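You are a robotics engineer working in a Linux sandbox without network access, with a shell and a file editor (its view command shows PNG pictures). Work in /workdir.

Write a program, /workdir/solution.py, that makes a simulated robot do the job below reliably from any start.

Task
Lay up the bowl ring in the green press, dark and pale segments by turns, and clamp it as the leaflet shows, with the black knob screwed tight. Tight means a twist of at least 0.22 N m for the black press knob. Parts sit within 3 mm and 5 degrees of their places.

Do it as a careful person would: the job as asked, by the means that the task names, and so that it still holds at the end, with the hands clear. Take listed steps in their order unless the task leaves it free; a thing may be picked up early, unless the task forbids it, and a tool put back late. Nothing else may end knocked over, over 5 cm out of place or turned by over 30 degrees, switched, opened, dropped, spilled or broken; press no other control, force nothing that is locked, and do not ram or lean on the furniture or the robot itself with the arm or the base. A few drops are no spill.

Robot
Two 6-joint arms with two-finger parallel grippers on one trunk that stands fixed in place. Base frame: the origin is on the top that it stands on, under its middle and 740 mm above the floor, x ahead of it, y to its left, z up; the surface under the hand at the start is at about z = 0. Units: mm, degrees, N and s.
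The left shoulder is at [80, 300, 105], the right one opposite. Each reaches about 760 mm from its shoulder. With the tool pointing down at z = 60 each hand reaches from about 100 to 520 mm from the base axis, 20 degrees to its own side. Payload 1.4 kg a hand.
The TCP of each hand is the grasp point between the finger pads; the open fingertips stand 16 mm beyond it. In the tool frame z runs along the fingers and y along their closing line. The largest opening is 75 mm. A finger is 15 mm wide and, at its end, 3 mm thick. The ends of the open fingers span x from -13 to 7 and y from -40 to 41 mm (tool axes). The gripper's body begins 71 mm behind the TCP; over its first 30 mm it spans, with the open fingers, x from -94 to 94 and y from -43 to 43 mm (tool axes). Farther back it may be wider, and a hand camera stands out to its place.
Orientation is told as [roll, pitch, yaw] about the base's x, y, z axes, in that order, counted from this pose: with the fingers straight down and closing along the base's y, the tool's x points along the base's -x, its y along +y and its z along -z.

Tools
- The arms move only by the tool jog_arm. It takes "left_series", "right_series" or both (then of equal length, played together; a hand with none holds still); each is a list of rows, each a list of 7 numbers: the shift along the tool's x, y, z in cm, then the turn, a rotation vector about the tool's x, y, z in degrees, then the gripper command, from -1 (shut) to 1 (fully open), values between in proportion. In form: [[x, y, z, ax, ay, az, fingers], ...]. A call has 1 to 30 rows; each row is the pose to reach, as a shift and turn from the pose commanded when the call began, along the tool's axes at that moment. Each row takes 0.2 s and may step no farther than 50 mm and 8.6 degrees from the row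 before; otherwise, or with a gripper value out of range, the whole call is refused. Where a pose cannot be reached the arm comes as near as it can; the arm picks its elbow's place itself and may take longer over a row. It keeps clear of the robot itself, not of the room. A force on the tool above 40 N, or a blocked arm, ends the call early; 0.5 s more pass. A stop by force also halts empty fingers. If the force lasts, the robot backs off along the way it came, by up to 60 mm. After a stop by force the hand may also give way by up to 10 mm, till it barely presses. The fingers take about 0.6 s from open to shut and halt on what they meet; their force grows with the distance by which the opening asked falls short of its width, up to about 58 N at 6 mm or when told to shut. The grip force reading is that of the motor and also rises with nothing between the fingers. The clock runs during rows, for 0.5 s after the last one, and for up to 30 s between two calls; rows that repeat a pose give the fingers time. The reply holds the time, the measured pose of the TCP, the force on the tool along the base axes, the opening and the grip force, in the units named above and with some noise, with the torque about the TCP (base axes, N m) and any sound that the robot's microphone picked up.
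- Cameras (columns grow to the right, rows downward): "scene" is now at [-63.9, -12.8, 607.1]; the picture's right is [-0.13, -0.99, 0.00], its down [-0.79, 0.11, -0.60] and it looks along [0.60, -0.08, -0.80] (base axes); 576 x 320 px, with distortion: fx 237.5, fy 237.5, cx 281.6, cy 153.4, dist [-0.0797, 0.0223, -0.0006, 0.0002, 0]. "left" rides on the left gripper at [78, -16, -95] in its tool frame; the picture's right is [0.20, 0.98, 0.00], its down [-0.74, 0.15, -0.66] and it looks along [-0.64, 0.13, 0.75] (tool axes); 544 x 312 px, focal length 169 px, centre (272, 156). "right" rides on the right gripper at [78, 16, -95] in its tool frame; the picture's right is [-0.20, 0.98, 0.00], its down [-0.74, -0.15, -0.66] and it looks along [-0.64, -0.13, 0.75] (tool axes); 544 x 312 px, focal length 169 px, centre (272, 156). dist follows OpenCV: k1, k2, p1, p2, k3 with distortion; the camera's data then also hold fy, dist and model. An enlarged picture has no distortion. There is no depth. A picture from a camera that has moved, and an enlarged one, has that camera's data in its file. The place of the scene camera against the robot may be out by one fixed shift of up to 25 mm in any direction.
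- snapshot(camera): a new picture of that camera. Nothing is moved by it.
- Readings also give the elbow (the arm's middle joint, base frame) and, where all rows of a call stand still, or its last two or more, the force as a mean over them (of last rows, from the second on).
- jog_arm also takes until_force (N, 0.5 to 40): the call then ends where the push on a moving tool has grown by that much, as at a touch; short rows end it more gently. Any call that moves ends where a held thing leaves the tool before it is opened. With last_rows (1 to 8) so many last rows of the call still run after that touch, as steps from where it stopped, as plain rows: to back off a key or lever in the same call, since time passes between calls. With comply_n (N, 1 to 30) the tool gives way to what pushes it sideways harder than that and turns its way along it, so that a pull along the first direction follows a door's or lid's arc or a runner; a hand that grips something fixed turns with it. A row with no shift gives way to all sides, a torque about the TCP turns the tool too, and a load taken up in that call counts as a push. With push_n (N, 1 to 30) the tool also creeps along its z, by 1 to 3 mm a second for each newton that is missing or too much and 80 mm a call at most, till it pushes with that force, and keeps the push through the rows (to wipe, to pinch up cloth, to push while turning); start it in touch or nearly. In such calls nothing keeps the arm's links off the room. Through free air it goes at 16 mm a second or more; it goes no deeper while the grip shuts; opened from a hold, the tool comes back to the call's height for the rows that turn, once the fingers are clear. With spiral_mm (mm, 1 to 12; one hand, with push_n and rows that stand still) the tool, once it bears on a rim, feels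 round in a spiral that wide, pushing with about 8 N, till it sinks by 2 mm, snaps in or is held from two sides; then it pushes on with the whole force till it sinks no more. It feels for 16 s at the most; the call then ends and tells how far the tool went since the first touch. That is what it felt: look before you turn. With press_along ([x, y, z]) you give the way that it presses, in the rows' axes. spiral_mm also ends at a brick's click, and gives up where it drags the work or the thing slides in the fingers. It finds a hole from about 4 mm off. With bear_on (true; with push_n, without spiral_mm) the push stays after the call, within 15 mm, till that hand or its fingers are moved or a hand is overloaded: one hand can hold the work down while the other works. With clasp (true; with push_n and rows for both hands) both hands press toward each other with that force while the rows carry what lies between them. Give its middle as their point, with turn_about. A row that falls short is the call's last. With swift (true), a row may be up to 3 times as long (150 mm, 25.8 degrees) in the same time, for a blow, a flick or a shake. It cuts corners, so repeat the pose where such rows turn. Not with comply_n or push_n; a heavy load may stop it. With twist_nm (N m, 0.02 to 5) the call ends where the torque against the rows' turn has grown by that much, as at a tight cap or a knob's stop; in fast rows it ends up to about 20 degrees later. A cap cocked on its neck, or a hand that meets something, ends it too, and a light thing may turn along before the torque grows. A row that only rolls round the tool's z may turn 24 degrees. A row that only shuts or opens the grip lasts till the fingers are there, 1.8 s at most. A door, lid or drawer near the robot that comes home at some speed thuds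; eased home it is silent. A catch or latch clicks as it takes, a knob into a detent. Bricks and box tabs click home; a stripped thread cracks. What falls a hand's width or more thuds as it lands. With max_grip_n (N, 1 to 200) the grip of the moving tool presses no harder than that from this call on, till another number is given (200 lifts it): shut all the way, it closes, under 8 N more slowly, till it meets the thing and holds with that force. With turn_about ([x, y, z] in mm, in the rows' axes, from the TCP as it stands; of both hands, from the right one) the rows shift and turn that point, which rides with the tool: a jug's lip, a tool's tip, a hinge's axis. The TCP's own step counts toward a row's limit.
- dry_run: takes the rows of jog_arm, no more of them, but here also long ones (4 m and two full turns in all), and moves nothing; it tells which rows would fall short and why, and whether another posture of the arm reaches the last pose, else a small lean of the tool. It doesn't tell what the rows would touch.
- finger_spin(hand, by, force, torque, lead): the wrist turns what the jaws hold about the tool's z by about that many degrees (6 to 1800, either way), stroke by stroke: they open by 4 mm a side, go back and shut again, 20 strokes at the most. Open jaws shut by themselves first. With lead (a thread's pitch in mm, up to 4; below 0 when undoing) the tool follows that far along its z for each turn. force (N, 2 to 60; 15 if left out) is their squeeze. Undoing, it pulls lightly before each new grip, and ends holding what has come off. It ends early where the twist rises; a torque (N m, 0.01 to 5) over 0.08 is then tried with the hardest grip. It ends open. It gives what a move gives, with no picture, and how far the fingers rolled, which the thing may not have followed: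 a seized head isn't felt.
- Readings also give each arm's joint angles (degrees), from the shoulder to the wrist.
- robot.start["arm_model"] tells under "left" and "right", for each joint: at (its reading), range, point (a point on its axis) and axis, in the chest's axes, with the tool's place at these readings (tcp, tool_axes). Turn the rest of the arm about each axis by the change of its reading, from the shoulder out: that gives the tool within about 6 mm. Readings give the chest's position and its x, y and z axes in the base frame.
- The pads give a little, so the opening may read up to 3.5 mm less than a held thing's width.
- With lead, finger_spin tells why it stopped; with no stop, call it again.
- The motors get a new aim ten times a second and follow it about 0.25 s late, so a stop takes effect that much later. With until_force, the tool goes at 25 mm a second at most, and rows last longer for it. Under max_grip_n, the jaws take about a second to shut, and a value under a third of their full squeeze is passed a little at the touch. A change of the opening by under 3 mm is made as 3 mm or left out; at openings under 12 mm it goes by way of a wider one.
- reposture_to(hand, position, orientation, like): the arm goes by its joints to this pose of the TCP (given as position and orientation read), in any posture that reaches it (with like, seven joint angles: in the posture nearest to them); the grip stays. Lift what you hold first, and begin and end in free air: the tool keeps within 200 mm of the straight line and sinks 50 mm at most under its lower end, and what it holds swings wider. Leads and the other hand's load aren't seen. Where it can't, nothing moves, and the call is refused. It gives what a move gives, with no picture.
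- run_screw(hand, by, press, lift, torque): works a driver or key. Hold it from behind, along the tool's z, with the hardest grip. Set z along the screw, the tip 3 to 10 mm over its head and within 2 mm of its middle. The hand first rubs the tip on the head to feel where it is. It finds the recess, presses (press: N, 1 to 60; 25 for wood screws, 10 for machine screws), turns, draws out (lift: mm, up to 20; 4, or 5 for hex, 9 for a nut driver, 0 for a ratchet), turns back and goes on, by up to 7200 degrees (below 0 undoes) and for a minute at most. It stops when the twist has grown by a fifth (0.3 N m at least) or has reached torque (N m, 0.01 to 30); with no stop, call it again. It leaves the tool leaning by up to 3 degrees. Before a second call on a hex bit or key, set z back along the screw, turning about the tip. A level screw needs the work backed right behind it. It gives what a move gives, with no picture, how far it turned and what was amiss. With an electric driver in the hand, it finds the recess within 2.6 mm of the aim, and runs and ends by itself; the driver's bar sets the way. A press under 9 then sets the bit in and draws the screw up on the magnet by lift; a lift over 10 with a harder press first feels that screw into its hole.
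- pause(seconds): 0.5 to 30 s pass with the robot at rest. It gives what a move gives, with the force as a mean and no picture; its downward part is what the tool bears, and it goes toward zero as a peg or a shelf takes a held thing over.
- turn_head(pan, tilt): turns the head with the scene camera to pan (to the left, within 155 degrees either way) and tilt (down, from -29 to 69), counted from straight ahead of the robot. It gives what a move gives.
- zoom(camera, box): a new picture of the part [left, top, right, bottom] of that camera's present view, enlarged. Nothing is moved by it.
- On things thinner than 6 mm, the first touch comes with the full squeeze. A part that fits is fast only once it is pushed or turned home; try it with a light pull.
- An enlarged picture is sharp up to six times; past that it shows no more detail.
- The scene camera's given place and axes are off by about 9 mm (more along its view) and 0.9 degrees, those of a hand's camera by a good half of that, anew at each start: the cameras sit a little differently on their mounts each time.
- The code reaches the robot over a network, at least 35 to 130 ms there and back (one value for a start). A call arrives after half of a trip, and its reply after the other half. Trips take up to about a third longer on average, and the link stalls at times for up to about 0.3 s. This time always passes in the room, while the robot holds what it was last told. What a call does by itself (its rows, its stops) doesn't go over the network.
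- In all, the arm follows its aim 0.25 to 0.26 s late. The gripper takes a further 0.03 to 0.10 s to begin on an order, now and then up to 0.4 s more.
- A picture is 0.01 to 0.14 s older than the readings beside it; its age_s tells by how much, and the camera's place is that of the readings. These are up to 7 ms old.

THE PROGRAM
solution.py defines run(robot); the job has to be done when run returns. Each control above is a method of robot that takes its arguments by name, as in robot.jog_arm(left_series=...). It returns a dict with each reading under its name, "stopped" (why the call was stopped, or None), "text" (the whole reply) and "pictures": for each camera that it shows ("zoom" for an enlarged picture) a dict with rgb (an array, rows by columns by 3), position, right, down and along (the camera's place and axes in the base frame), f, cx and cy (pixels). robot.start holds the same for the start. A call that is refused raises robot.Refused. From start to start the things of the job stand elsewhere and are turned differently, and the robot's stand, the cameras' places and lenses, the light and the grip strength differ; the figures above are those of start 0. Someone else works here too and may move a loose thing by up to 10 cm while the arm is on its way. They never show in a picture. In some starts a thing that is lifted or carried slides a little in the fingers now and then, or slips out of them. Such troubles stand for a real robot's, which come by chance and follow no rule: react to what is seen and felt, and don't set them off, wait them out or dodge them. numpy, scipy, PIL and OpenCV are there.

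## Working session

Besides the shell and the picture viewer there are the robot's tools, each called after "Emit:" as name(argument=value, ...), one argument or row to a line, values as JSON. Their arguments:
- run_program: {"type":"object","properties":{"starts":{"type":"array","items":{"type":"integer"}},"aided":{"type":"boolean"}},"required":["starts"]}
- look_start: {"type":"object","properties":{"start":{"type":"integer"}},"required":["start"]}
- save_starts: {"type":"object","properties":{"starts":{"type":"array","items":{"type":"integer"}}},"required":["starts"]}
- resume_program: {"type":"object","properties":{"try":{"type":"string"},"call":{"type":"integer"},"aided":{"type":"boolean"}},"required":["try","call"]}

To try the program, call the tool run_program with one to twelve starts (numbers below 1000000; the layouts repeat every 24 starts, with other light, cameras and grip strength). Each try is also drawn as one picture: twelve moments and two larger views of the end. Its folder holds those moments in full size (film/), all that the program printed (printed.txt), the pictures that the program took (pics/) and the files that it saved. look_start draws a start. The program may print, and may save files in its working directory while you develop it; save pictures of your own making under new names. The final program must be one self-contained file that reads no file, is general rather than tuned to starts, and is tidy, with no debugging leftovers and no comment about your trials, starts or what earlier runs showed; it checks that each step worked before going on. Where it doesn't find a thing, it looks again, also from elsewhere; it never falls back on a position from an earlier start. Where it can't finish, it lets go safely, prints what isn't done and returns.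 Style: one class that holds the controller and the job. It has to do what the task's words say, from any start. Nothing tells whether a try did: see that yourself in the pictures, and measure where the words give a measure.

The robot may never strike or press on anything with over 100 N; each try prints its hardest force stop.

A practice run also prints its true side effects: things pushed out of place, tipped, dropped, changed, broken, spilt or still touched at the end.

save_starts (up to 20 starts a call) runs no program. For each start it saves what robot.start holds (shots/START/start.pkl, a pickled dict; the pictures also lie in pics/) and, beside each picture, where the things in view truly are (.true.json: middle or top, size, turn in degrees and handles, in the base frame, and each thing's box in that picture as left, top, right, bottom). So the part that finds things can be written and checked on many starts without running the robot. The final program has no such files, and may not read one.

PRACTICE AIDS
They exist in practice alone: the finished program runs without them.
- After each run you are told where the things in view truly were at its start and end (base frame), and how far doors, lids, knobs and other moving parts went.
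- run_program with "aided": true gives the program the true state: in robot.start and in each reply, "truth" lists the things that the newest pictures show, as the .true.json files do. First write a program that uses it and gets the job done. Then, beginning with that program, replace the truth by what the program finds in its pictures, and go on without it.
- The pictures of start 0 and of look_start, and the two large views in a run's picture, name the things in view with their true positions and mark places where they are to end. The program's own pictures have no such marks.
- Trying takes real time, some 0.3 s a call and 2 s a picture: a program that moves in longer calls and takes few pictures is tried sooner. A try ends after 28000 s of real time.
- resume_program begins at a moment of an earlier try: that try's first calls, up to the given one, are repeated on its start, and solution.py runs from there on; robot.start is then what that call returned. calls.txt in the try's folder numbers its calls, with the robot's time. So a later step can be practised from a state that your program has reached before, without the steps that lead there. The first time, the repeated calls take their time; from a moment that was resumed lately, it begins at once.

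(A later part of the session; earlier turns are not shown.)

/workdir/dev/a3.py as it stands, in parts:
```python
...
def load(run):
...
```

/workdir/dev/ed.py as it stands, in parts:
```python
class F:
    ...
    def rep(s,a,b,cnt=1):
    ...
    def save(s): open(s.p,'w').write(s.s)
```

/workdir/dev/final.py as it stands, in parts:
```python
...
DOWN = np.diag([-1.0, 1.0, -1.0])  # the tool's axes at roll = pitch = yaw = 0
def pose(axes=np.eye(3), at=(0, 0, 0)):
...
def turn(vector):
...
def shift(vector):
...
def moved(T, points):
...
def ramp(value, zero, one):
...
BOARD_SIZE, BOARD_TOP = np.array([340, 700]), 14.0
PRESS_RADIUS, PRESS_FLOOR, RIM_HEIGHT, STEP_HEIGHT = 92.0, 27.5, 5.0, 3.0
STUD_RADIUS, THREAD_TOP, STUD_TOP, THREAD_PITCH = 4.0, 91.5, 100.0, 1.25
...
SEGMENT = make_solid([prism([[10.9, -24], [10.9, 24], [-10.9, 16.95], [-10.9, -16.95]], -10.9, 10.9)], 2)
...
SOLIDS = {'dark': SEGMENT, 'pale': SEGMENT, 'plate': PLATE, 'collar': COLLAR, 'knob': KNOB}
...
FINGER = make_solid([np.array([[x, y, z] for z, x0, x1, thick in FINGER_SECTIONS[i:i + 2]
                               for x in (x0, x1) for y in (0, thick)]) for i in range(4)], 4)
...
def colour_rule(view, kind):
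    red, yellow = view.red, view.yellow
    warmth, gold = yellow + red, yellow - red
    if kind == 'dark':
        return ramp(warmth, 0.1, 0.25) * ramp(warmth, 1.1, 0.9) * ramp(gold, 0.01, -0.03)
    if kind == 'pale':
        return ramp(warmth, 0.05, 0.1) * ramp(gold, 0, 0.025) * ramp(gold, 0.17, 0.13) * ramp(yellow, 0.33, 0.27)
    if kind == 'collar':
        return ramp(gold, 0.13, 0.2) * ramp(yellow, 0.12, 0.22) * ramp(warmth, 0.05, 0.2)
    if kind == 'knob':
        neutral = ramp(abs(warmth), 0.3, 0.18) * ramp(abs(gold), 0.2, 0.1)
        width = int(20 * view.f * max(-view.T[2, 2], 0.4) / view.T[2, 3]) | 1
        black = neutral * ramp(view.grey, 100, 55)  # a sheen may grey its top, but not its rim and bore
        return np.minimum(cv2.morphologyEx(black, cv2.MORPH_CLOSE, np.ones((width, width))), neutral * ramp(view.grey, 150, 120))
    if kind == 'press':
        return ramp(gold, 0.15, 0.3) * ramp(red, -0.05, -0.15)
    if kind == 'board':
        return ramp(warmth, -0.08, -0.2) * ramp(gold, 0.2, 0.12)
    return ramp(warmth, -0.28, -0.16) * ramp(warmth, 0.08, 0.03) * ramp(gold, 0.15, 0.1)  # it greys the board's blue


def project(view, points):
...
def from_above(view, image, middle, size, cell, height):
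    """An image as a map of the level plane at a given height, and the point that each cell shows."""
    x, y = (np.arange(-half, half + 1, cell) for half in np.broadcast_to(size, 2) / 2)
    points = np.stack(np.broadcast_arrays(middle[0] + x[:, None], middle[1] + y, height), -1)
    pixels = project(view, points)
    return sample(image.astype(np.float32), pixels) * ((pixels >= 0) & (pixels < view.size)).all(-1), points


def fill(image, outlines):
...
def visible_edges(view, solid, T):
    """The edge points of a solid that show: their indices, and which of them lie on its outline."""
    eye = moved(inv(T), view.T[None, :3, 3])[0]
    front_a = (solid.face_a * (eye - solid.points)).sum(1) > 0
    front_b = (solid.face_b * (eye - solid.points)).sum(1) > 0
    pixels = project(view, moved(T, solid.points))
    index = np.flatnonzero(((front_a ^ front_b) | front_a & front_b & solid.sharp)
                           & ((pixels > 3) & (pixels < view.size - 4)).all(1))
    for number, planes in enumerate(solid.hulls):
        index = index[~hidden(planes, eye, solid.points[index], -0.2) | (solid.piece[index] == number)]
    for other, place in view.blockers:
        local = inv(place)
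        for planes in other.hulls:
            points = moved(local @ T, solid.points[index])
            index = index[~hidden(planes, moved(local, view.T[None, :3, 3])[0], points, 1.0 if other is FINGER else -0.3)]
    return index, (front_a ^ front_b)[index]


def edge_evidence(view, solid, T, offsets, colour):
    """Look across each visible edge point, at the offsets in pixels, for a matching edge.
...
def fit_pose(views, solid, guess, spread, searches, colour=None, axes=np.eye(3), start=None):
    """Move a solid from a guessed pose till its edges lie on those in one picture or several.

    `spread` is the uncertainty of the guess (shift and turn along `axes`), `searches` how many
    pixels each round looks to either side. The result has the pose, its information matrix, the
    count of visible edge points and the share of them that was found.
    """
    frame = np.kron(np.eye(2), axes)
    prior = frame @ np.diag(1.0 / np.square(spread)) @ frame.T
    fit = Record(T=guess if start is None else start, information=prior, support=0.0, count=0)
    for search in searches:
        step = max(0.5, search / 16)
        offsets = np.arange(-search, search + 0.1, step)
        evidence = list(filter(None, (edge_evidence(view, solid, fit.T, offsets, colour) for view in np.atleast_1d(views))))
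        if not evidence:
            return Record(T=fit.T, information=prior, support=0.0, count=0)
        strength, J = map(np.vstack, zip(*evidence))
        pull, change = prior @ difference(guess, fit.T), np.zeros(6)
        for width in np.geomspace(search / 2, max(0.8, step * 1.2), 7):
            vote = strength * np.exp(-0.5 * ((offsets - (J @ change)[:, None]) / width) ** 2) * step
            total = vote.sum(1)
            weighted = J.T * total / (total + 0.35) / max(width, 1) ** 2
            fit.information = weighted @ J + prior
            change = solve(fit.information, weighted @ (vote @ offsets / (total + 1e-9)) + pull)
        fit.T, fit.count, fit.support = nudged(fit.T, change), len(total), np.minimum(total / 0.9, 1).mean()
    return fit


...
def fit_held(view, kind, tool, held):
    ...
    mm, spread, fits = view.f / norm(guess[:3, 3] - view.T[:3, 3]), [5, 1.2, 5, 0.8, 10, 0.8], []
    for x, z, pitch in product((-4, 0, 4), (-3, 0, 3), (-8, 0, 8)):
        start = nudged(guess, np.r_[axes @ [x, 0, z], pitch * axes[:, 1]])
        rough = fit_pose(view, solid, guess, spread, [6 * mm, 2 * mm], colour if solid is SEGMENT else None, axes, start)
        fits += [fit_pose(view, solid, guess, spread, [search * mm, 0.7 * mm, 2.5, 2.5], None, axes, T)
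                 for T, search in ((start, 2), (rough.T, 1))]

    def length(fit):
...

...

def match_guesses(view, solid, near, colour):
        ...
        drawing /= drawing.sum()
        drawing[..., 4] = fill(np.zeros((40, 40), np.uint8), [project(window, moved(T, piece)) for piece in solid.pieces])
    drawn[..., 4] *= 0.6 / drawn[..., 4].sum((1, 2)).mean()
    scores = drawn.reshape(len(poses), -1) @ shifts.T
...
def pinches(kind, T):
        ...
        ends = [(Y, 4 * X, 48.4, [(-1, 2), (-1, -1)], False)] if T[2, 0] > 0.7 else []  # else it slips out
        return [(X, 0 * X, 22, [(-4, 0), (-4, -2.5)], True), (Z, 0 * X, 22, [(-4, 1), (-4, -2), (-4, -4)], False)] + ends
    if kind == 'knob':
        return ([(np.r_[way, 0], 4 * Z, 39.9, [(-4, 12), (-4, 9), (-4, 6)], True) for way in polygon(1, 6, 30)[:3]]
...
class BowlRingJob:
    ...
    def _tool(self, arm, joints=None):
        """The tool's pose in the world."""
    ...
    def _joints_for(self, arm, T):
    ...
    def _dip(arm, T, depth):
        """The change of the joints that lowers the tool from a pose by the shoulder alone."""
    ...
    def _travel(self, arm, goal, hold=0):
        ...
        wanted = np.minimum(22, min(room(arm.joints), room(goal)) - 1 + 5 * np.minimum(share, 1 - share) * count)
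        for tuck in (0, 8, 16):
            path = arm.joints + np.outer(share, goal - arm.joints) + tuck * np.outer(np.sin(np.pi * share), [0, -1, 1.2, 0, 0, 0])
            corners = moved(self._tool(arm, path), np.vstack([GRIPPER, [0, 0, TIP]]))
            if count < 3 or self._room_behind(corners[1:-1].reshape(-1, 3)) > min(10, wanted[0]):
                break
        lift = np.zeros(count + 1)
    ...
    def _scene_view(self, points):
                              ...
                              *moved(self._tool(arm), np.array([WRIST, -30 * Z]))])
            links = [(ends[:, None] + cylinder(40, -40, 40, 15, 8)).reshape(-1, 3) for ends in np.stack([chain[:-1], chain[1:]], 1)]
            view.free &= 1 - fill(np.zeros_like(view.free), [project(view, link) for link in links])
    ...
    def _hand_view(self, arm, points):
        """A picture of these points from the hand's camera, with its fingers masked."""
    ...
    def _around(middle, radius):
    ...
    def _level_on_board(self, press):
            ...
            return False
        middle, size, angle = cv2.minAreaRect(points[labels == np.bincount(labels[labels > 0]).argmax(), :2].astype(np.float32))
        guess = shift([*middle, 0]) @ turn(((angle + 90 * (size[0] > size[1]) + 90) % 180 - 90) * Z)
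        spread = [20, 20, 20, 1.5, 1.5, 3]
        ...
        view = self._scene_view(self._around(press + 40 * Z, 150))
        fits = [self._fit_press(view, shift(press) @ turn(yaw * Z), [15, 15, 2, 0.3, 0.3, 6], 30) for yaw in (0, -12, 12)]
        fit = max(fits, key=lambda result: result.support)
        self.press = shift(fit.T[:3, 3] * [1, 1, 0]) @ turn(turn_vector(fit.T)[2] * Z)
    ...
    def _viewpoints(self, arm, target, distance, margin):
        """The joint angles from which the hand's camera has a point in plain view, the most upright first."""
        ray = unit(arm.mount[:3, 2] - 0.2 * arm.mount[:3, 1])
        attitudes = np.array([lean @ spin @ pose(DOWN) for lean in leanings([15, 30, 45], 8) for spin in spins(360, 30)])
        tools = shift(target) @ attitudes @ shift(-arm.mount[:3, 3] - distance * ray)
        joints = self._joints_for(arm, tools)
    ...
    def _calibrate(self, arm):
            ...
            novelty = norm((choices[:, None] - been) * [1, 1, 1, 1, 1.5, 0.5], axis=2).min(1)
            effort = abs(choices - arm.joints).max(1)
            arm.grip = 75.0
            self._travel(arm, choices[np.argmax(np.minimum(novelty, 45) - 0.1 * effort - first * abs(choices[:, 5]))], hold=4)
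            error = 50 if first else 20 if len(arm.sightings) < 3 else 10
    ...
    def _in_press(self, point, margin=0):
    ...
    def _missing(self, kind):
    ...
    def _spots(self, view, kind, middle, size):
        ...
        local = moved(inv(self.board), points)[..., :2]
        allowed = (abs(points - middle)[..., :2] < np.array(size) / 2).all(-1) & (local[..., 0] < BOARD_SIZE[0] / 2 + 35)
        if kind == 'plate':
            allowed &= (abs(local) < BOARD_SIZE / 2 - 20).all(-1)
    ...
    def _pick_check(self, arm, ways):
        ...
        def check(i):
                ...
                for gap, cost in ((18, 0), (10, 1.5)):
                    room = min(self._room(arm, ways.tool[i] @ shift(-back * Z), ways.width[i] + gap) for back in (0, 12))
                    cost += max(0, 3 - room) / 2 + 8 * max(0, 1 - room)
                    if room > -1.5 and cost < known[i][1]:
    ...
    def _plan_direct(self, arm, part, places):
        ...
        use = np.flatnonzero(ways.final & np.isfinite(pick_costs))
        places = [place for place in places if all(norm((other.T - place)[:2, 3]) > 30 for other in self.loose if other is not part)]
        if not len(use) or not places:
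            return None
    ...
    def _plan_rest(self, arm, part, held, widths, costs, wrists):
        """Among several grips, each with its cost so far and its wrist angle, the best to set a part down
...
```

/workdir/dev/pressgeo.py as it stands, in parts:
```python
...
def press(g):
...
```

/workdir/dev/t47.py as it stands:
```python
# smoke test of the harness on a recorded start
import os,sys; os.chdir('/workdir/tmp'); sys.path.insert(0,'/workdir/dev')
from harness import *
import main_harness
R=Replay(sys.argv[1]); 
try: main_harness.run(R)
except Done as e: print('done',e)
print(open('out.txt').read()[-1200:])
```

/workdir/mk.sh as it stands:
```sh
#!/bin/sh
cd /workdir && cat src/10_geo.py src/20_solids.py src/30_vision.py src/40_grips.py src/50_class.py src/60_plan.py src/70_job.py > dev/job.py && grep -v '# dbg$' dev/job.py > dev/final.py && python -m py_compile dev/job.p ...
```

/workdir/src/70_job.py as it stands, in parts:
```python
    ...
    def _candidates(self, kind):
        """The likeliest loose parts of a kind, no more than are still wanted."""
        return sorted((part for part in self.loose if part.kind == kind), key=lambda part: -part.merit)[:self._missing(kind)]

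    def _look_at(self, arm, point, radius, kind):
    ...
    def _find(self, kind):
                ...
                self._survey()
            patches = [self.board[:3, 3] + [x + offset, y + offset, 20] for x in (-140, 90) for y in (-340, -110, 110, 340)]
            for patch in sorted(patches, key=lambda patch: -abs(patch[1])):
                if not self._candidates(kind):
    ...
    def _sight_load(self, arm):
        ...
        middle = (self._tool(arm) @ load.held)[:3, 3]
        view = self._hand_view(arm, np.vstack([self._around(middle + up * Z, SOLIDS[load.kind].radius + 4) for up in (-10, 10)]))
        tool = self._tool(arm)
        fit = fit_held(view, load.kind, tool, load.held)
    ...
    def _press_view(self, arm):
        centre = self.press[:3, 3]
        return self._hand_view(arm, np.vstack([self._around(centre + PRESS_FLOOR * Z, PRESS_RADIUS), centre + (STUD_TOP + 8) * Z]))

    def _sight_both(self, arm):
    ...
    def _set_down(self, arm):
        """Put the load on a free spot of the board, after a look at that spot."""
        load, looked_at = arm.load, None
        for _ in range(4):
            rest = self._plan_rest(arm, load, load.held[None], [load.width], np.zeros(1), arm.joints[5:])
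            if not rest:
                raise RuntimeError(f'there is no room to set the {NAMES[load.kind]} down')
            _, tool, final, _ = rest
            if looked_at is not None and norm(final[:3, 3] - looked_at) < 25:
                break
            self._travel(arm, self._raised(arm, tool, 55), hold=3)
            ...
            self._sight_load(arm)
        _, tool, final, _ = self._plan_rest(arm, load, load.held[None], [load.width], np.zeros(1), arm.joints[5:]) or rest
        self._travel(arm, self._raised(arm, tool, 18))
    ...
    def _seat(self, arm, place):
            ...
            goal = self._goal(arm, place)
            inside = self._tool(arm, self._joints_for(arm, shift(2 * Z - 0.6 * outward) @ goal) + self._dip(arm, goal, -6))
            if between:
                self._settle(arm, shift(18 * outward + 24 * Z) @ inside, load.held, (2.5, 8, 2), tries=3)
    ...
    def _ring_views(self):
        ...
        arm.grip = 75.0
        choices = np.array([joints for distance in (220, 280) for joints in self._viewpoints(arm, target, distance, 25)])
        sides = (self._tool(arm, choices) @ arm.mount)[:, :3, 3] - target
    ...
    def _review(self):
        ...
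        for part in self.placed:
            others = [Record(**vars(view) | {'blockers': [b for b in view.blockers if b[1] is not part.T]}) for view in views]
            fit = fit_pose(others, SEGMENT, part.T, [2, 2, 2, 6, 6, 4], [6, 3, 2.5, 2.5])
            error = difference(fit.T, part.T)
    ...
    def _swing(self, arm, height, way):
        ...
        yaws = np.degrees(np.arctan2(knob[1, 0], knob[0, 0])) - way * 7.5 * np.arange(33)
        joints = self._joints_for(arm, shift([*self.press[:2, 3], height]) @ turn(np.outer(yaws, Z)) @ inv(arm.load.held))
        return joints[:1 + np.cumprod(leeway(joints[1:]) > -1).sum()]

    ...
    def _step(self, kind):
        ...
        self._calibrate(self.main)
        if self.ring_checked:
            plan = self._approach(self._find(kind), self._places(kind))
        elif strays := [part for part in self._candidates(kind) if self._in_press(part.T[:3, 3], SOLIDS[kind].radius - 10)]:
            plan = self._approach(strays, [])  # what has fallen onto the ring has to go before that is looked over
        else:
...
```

```bash
cd /workdir && cat > tmp/edit50.py <<'E'
import sys; sys.path.insert(0,'/workdir/dev')
from ed import F
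v=F('30_vision.py')
v.rep("""        return np.minimum(cv2.morphologyEx(black, cv2.MORPH_CLOSE, np.ones((width, width))), neutral * ramp(view.grey, 150, 120))
""","""        filled = cv2.morphologyEx(black, cv2.MORPH_CLOSE, np.ones((width, width)))
        return np.minimum(filled, neutral * ramp(view.grey, 150, 120))
""")
v.rep("""        local = inv(place)
""","""        local, swell = inv(place), 1.0 if other is FINGER else -0.3
""")
v.rep("points, 1.0 if other is FINGER else -0.3)]","points, swell)]")
v.rep("""        evidence = list(filter(None, (edge_evidence(view, solid, fit.T, offsets, colour) for view in np.atleast_1d(views))))
""","""        evidence = [edges for view in np.atleast_1d(views)
                    if (edges := edge_evidence(view, solid, fit.T, offsets, colour))]
""")
v.rep("""    for x, z, pitch in product(""","""    outline = colour if solid is SEGMENT else None
    for x, z, pitch in product(""")
v.rep("[6 * mm, 2 * mm], colour if solid is SEGMENT else None, axes, start)","[6 * mm, 2 * mm], outline, axes, start)")
v.rep("""        drawing[..., 4] = fill(np.zeros((40, 40), np.uint8), [project(window, moved(T, piece)) for piece in solid.pieces])
""","""        outlines = [project(window, moved(T, piece)) for piece in solid.pieces]
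        drawing[..., 4] = fill(np.zeros((40, 40), np.uint8), outlines)
""").save()
F('40_grips.py').rep("True), (Z, 0 * X, 22,","True),\n                (Z, 0 * X, 22,").save()
c=F('50_class.py')
c.rep("""        for tuck in (0, 8, 16):
            path = arm.joints + np.outer(share, goal - arm.joints) + tuck * np.outer(np.sin(np.pi * share), [0, -1, 1.2, 0, 0, 0])
""","""        inward = np.outer(np.sin(np.pi * share), [0, -1, 1.2, 0, 0, 0])
        for tuck in (0, 8, 16):
            path = arm.joints + np.outer(share, goal - arm.joints) + tuck * inward
""")
c.rep(".reshape(-1, 3) for ends in np.stack([chain[:-1], chain[1:]], 1)]",".reshape(-1, 3)\n                     for ends in np.stack([chain[:-1], chain[1:]], 1)]")
c.rep("""        middle, size, angle = cv2.minAreaRect(points[labels == np.bincount(labels[labels > 0]).argmax(), :2].astype(np.float32))
""","""        largest = labels == np.bincount(labels[labels > 0]).argmax()
        middle, size, angle = cv2.minAreaRect(points[largest, :2].astype(np.float32))
""")
c.rep("0.3, 0.3, 6], 30) for yaw in (0, -12, 12)]","0.3, 0.3, 6], 30)\n                for yaw in (0, -12, 12)]")
c.rep("[lean @ spin @ pose(DOWN) for lean in","[lean @ spin @ pose(DOWN)\n                              for lean in")
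c.rep("""            effort = abs(choices - arm.joints).max(1)
""","""            effort = 0.1 * abs(choices - arm.joints).max(1) + first * abs(choices[:, 5])
""")
c.rep("45) - 0.1 * effort - first * abs(choices[:, 5]))]","45) - effort)]")
c.rep(".all(-1) & (local[..., 0] < BOARD_SIZE[0] / 2 + 35)\n",".all(-1)\n        allowed &= local[..., 0] < BOARD_SIZE[0] / 2 + 35  # behind that, the leaflet has pictures of the parts\n")
c.save()
p=F('60_plan.py')
p.rep("ways.width[i] + gap) for back in (0, 12))","ways.width[i] + gap)\n                               for back in (0, 12))")
p.rep("[place for place in places if all(norm((other.T","[place for place in places\n                  if all(norm((other.T").save()
j=F('70_job.py')
j.rep("""        return sorted((part for part in self.loose if part.kind == kind), key=lambda part: -part.merit)[:self._missing(kind)]
""","""        parts = [part for part in self.loose if part.kind == kind]
        return sorted(parts, key=lambda part: -part.merit)[:self._missing(kind)]
""")
j.rep("20] for x in (-140, 90)","20]\n                       for x in (-140, 90)")
j.rep("""        view = self._hand_view(arm, np.vstack([self._around(middle + up * Z, SOLIDS[load.kind].radius + 4) for up in (-10, 10)]))
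""","""        rings = [self._around(middle + up * Z, SOLIDS[load.kind].radius + 4) for up in (-10, 10)]
        view = self._hand_view(arm, np.vstack(rings))
""")
j.rep("""        return self._hand_view(arm, np.vstack([self._around(centre + PRESS_FLOOR * Z, PRESS_RADIUS), centre + (STUD_TOP + 8) * Z]))
""","""        outline = self._around(centre + PRESS_FLOOR * Z, PRESS_RADIUS)
        return self._hand_view(arm, np.vstack([outline, centre + (STUD_TOP + 8) * Z]))
""")
j.rep("""        load, looked_at = arm.load, None
        for _ in range(4):
            rest = self._plan_rest(arm, load, load.held[None], [load.width], np.zeros(1), arm.joints[5:])
""","""        load, looked_at = arm.load, None

        def choose():
            return self._plan_rest(arm, load, load.held[None], [load.width], np.zeros(1), arm.joints[5:])

        for _ in range(4):
            rest = choose()
""")
j.rep("final, _ = self._plan_rest(arm, load, load.held[None], [load.width], np.zeros(1), arm.joints[5:]) or rest","final, _ = choose() or rest")
j.rep("""            inside = self._tool(arm, self._joints_for(arm, shift(2 * Z - 0.6 * outward) @ goal) + self._dip(arm, goal, -6))
""","""            joints = self._joints_for(arm, shift(2 * Z - 0.6 * outward) @ goal) + self._dip(arm, goal, -6)
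            inside = self._tool(arm, joints)
""")
j.rep("np.array([joints for distance in (220, 280) for joints in self._viewpoints(arm, target, distance, 25)])","np.array(self._viewpoints(arm, target, 220, 25) + self._viewpoints(arm, target, 280, 25))")
j.rep("is not part.T]}) for view in views]","is not part.T]})\n                      for view in views]")
j.rep("""        joints = self._joints_for(arm, shift([*self.press[:2, 3], height]) @ turn(np.outer(yaws, Z)) @ inv(arm.load.held))
""","""        knobs = shift([*self.press[:2, 3], height]) @ turn(np.outer(yaws, Z))
        joints = self._joints_for(arm, knobs @ inv(arm.load.held))
""")
j.rep("""        if self.ring_checked:
            plan =""","""        strays = [part for part in self._candidates(kind) if self._in_press(part.T[:3, 3], SOLIDS[kind].radius - 10)]
        if self.ring_checked:
            plan =""")
j.rep("        elif strays := [part for part in self._candidates(kind) if self._in_press(part.T[:3, 3], SOLIDS[kind].radius - 10)]:\n","        elif strays:\n")
j.save()
E
python tmp/edit50.py && ./mk.sh && awk 'length>120' dev/final.py | wc -l; python -m pyflakes dev/final.py 2>&1 | head; cd dev; echo '{}' > cfg.json; OMP_NUM_THREADS=1 timeout 500 python t47.py 029_start49 | tail -8 | cut -c1-150;  rm -f ../tmp/state_*.pkl ../tmp/log.pkl
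```

```text
  1830 dev/job.py
  1807 dev/final.py
  3637 total
0
python3.13: No module named pyflakes
  File "/workdir/dev/harness.py", line 9, in f
    r=getattr(s._r,name)(**k); s.log.append((name,k,r)); s.t=r.get('t',s.t); s.truth=r.get('truth',s.truth); return r
  File "/workdir/dev/harness.py", line 20, in f
    if s.i>=len(s.log) or s.log[s.i][0]!=name: raise Done(f'{s.i} {name}')
                                               ^^^^^^^^^^^^^^^^^^^^^^^^^^^
harness.Done: 348 jog_arm
```

```bash
cd /workdir && grep -v "^ *File\|^    \|^Trace" tmp/out.txt | tail -5 | cut -c1-120; grep -c dbg dev/final.py; cp dev/final.py solution.py; cp dev/final.py dev/final_030.py
```

```text
  take plate 34.0 [ 0.7 -0.7 -0.3 -0.1 -0.  -0.1]
Starting this step afresh: the clear plate slipped out of the fingers.
  views 3 [-0.5 -0.6  0.7 -0.9  0.1  0.5 -0.2  0.7  0.7]
harness.Done: 348 jog_arm

0
```

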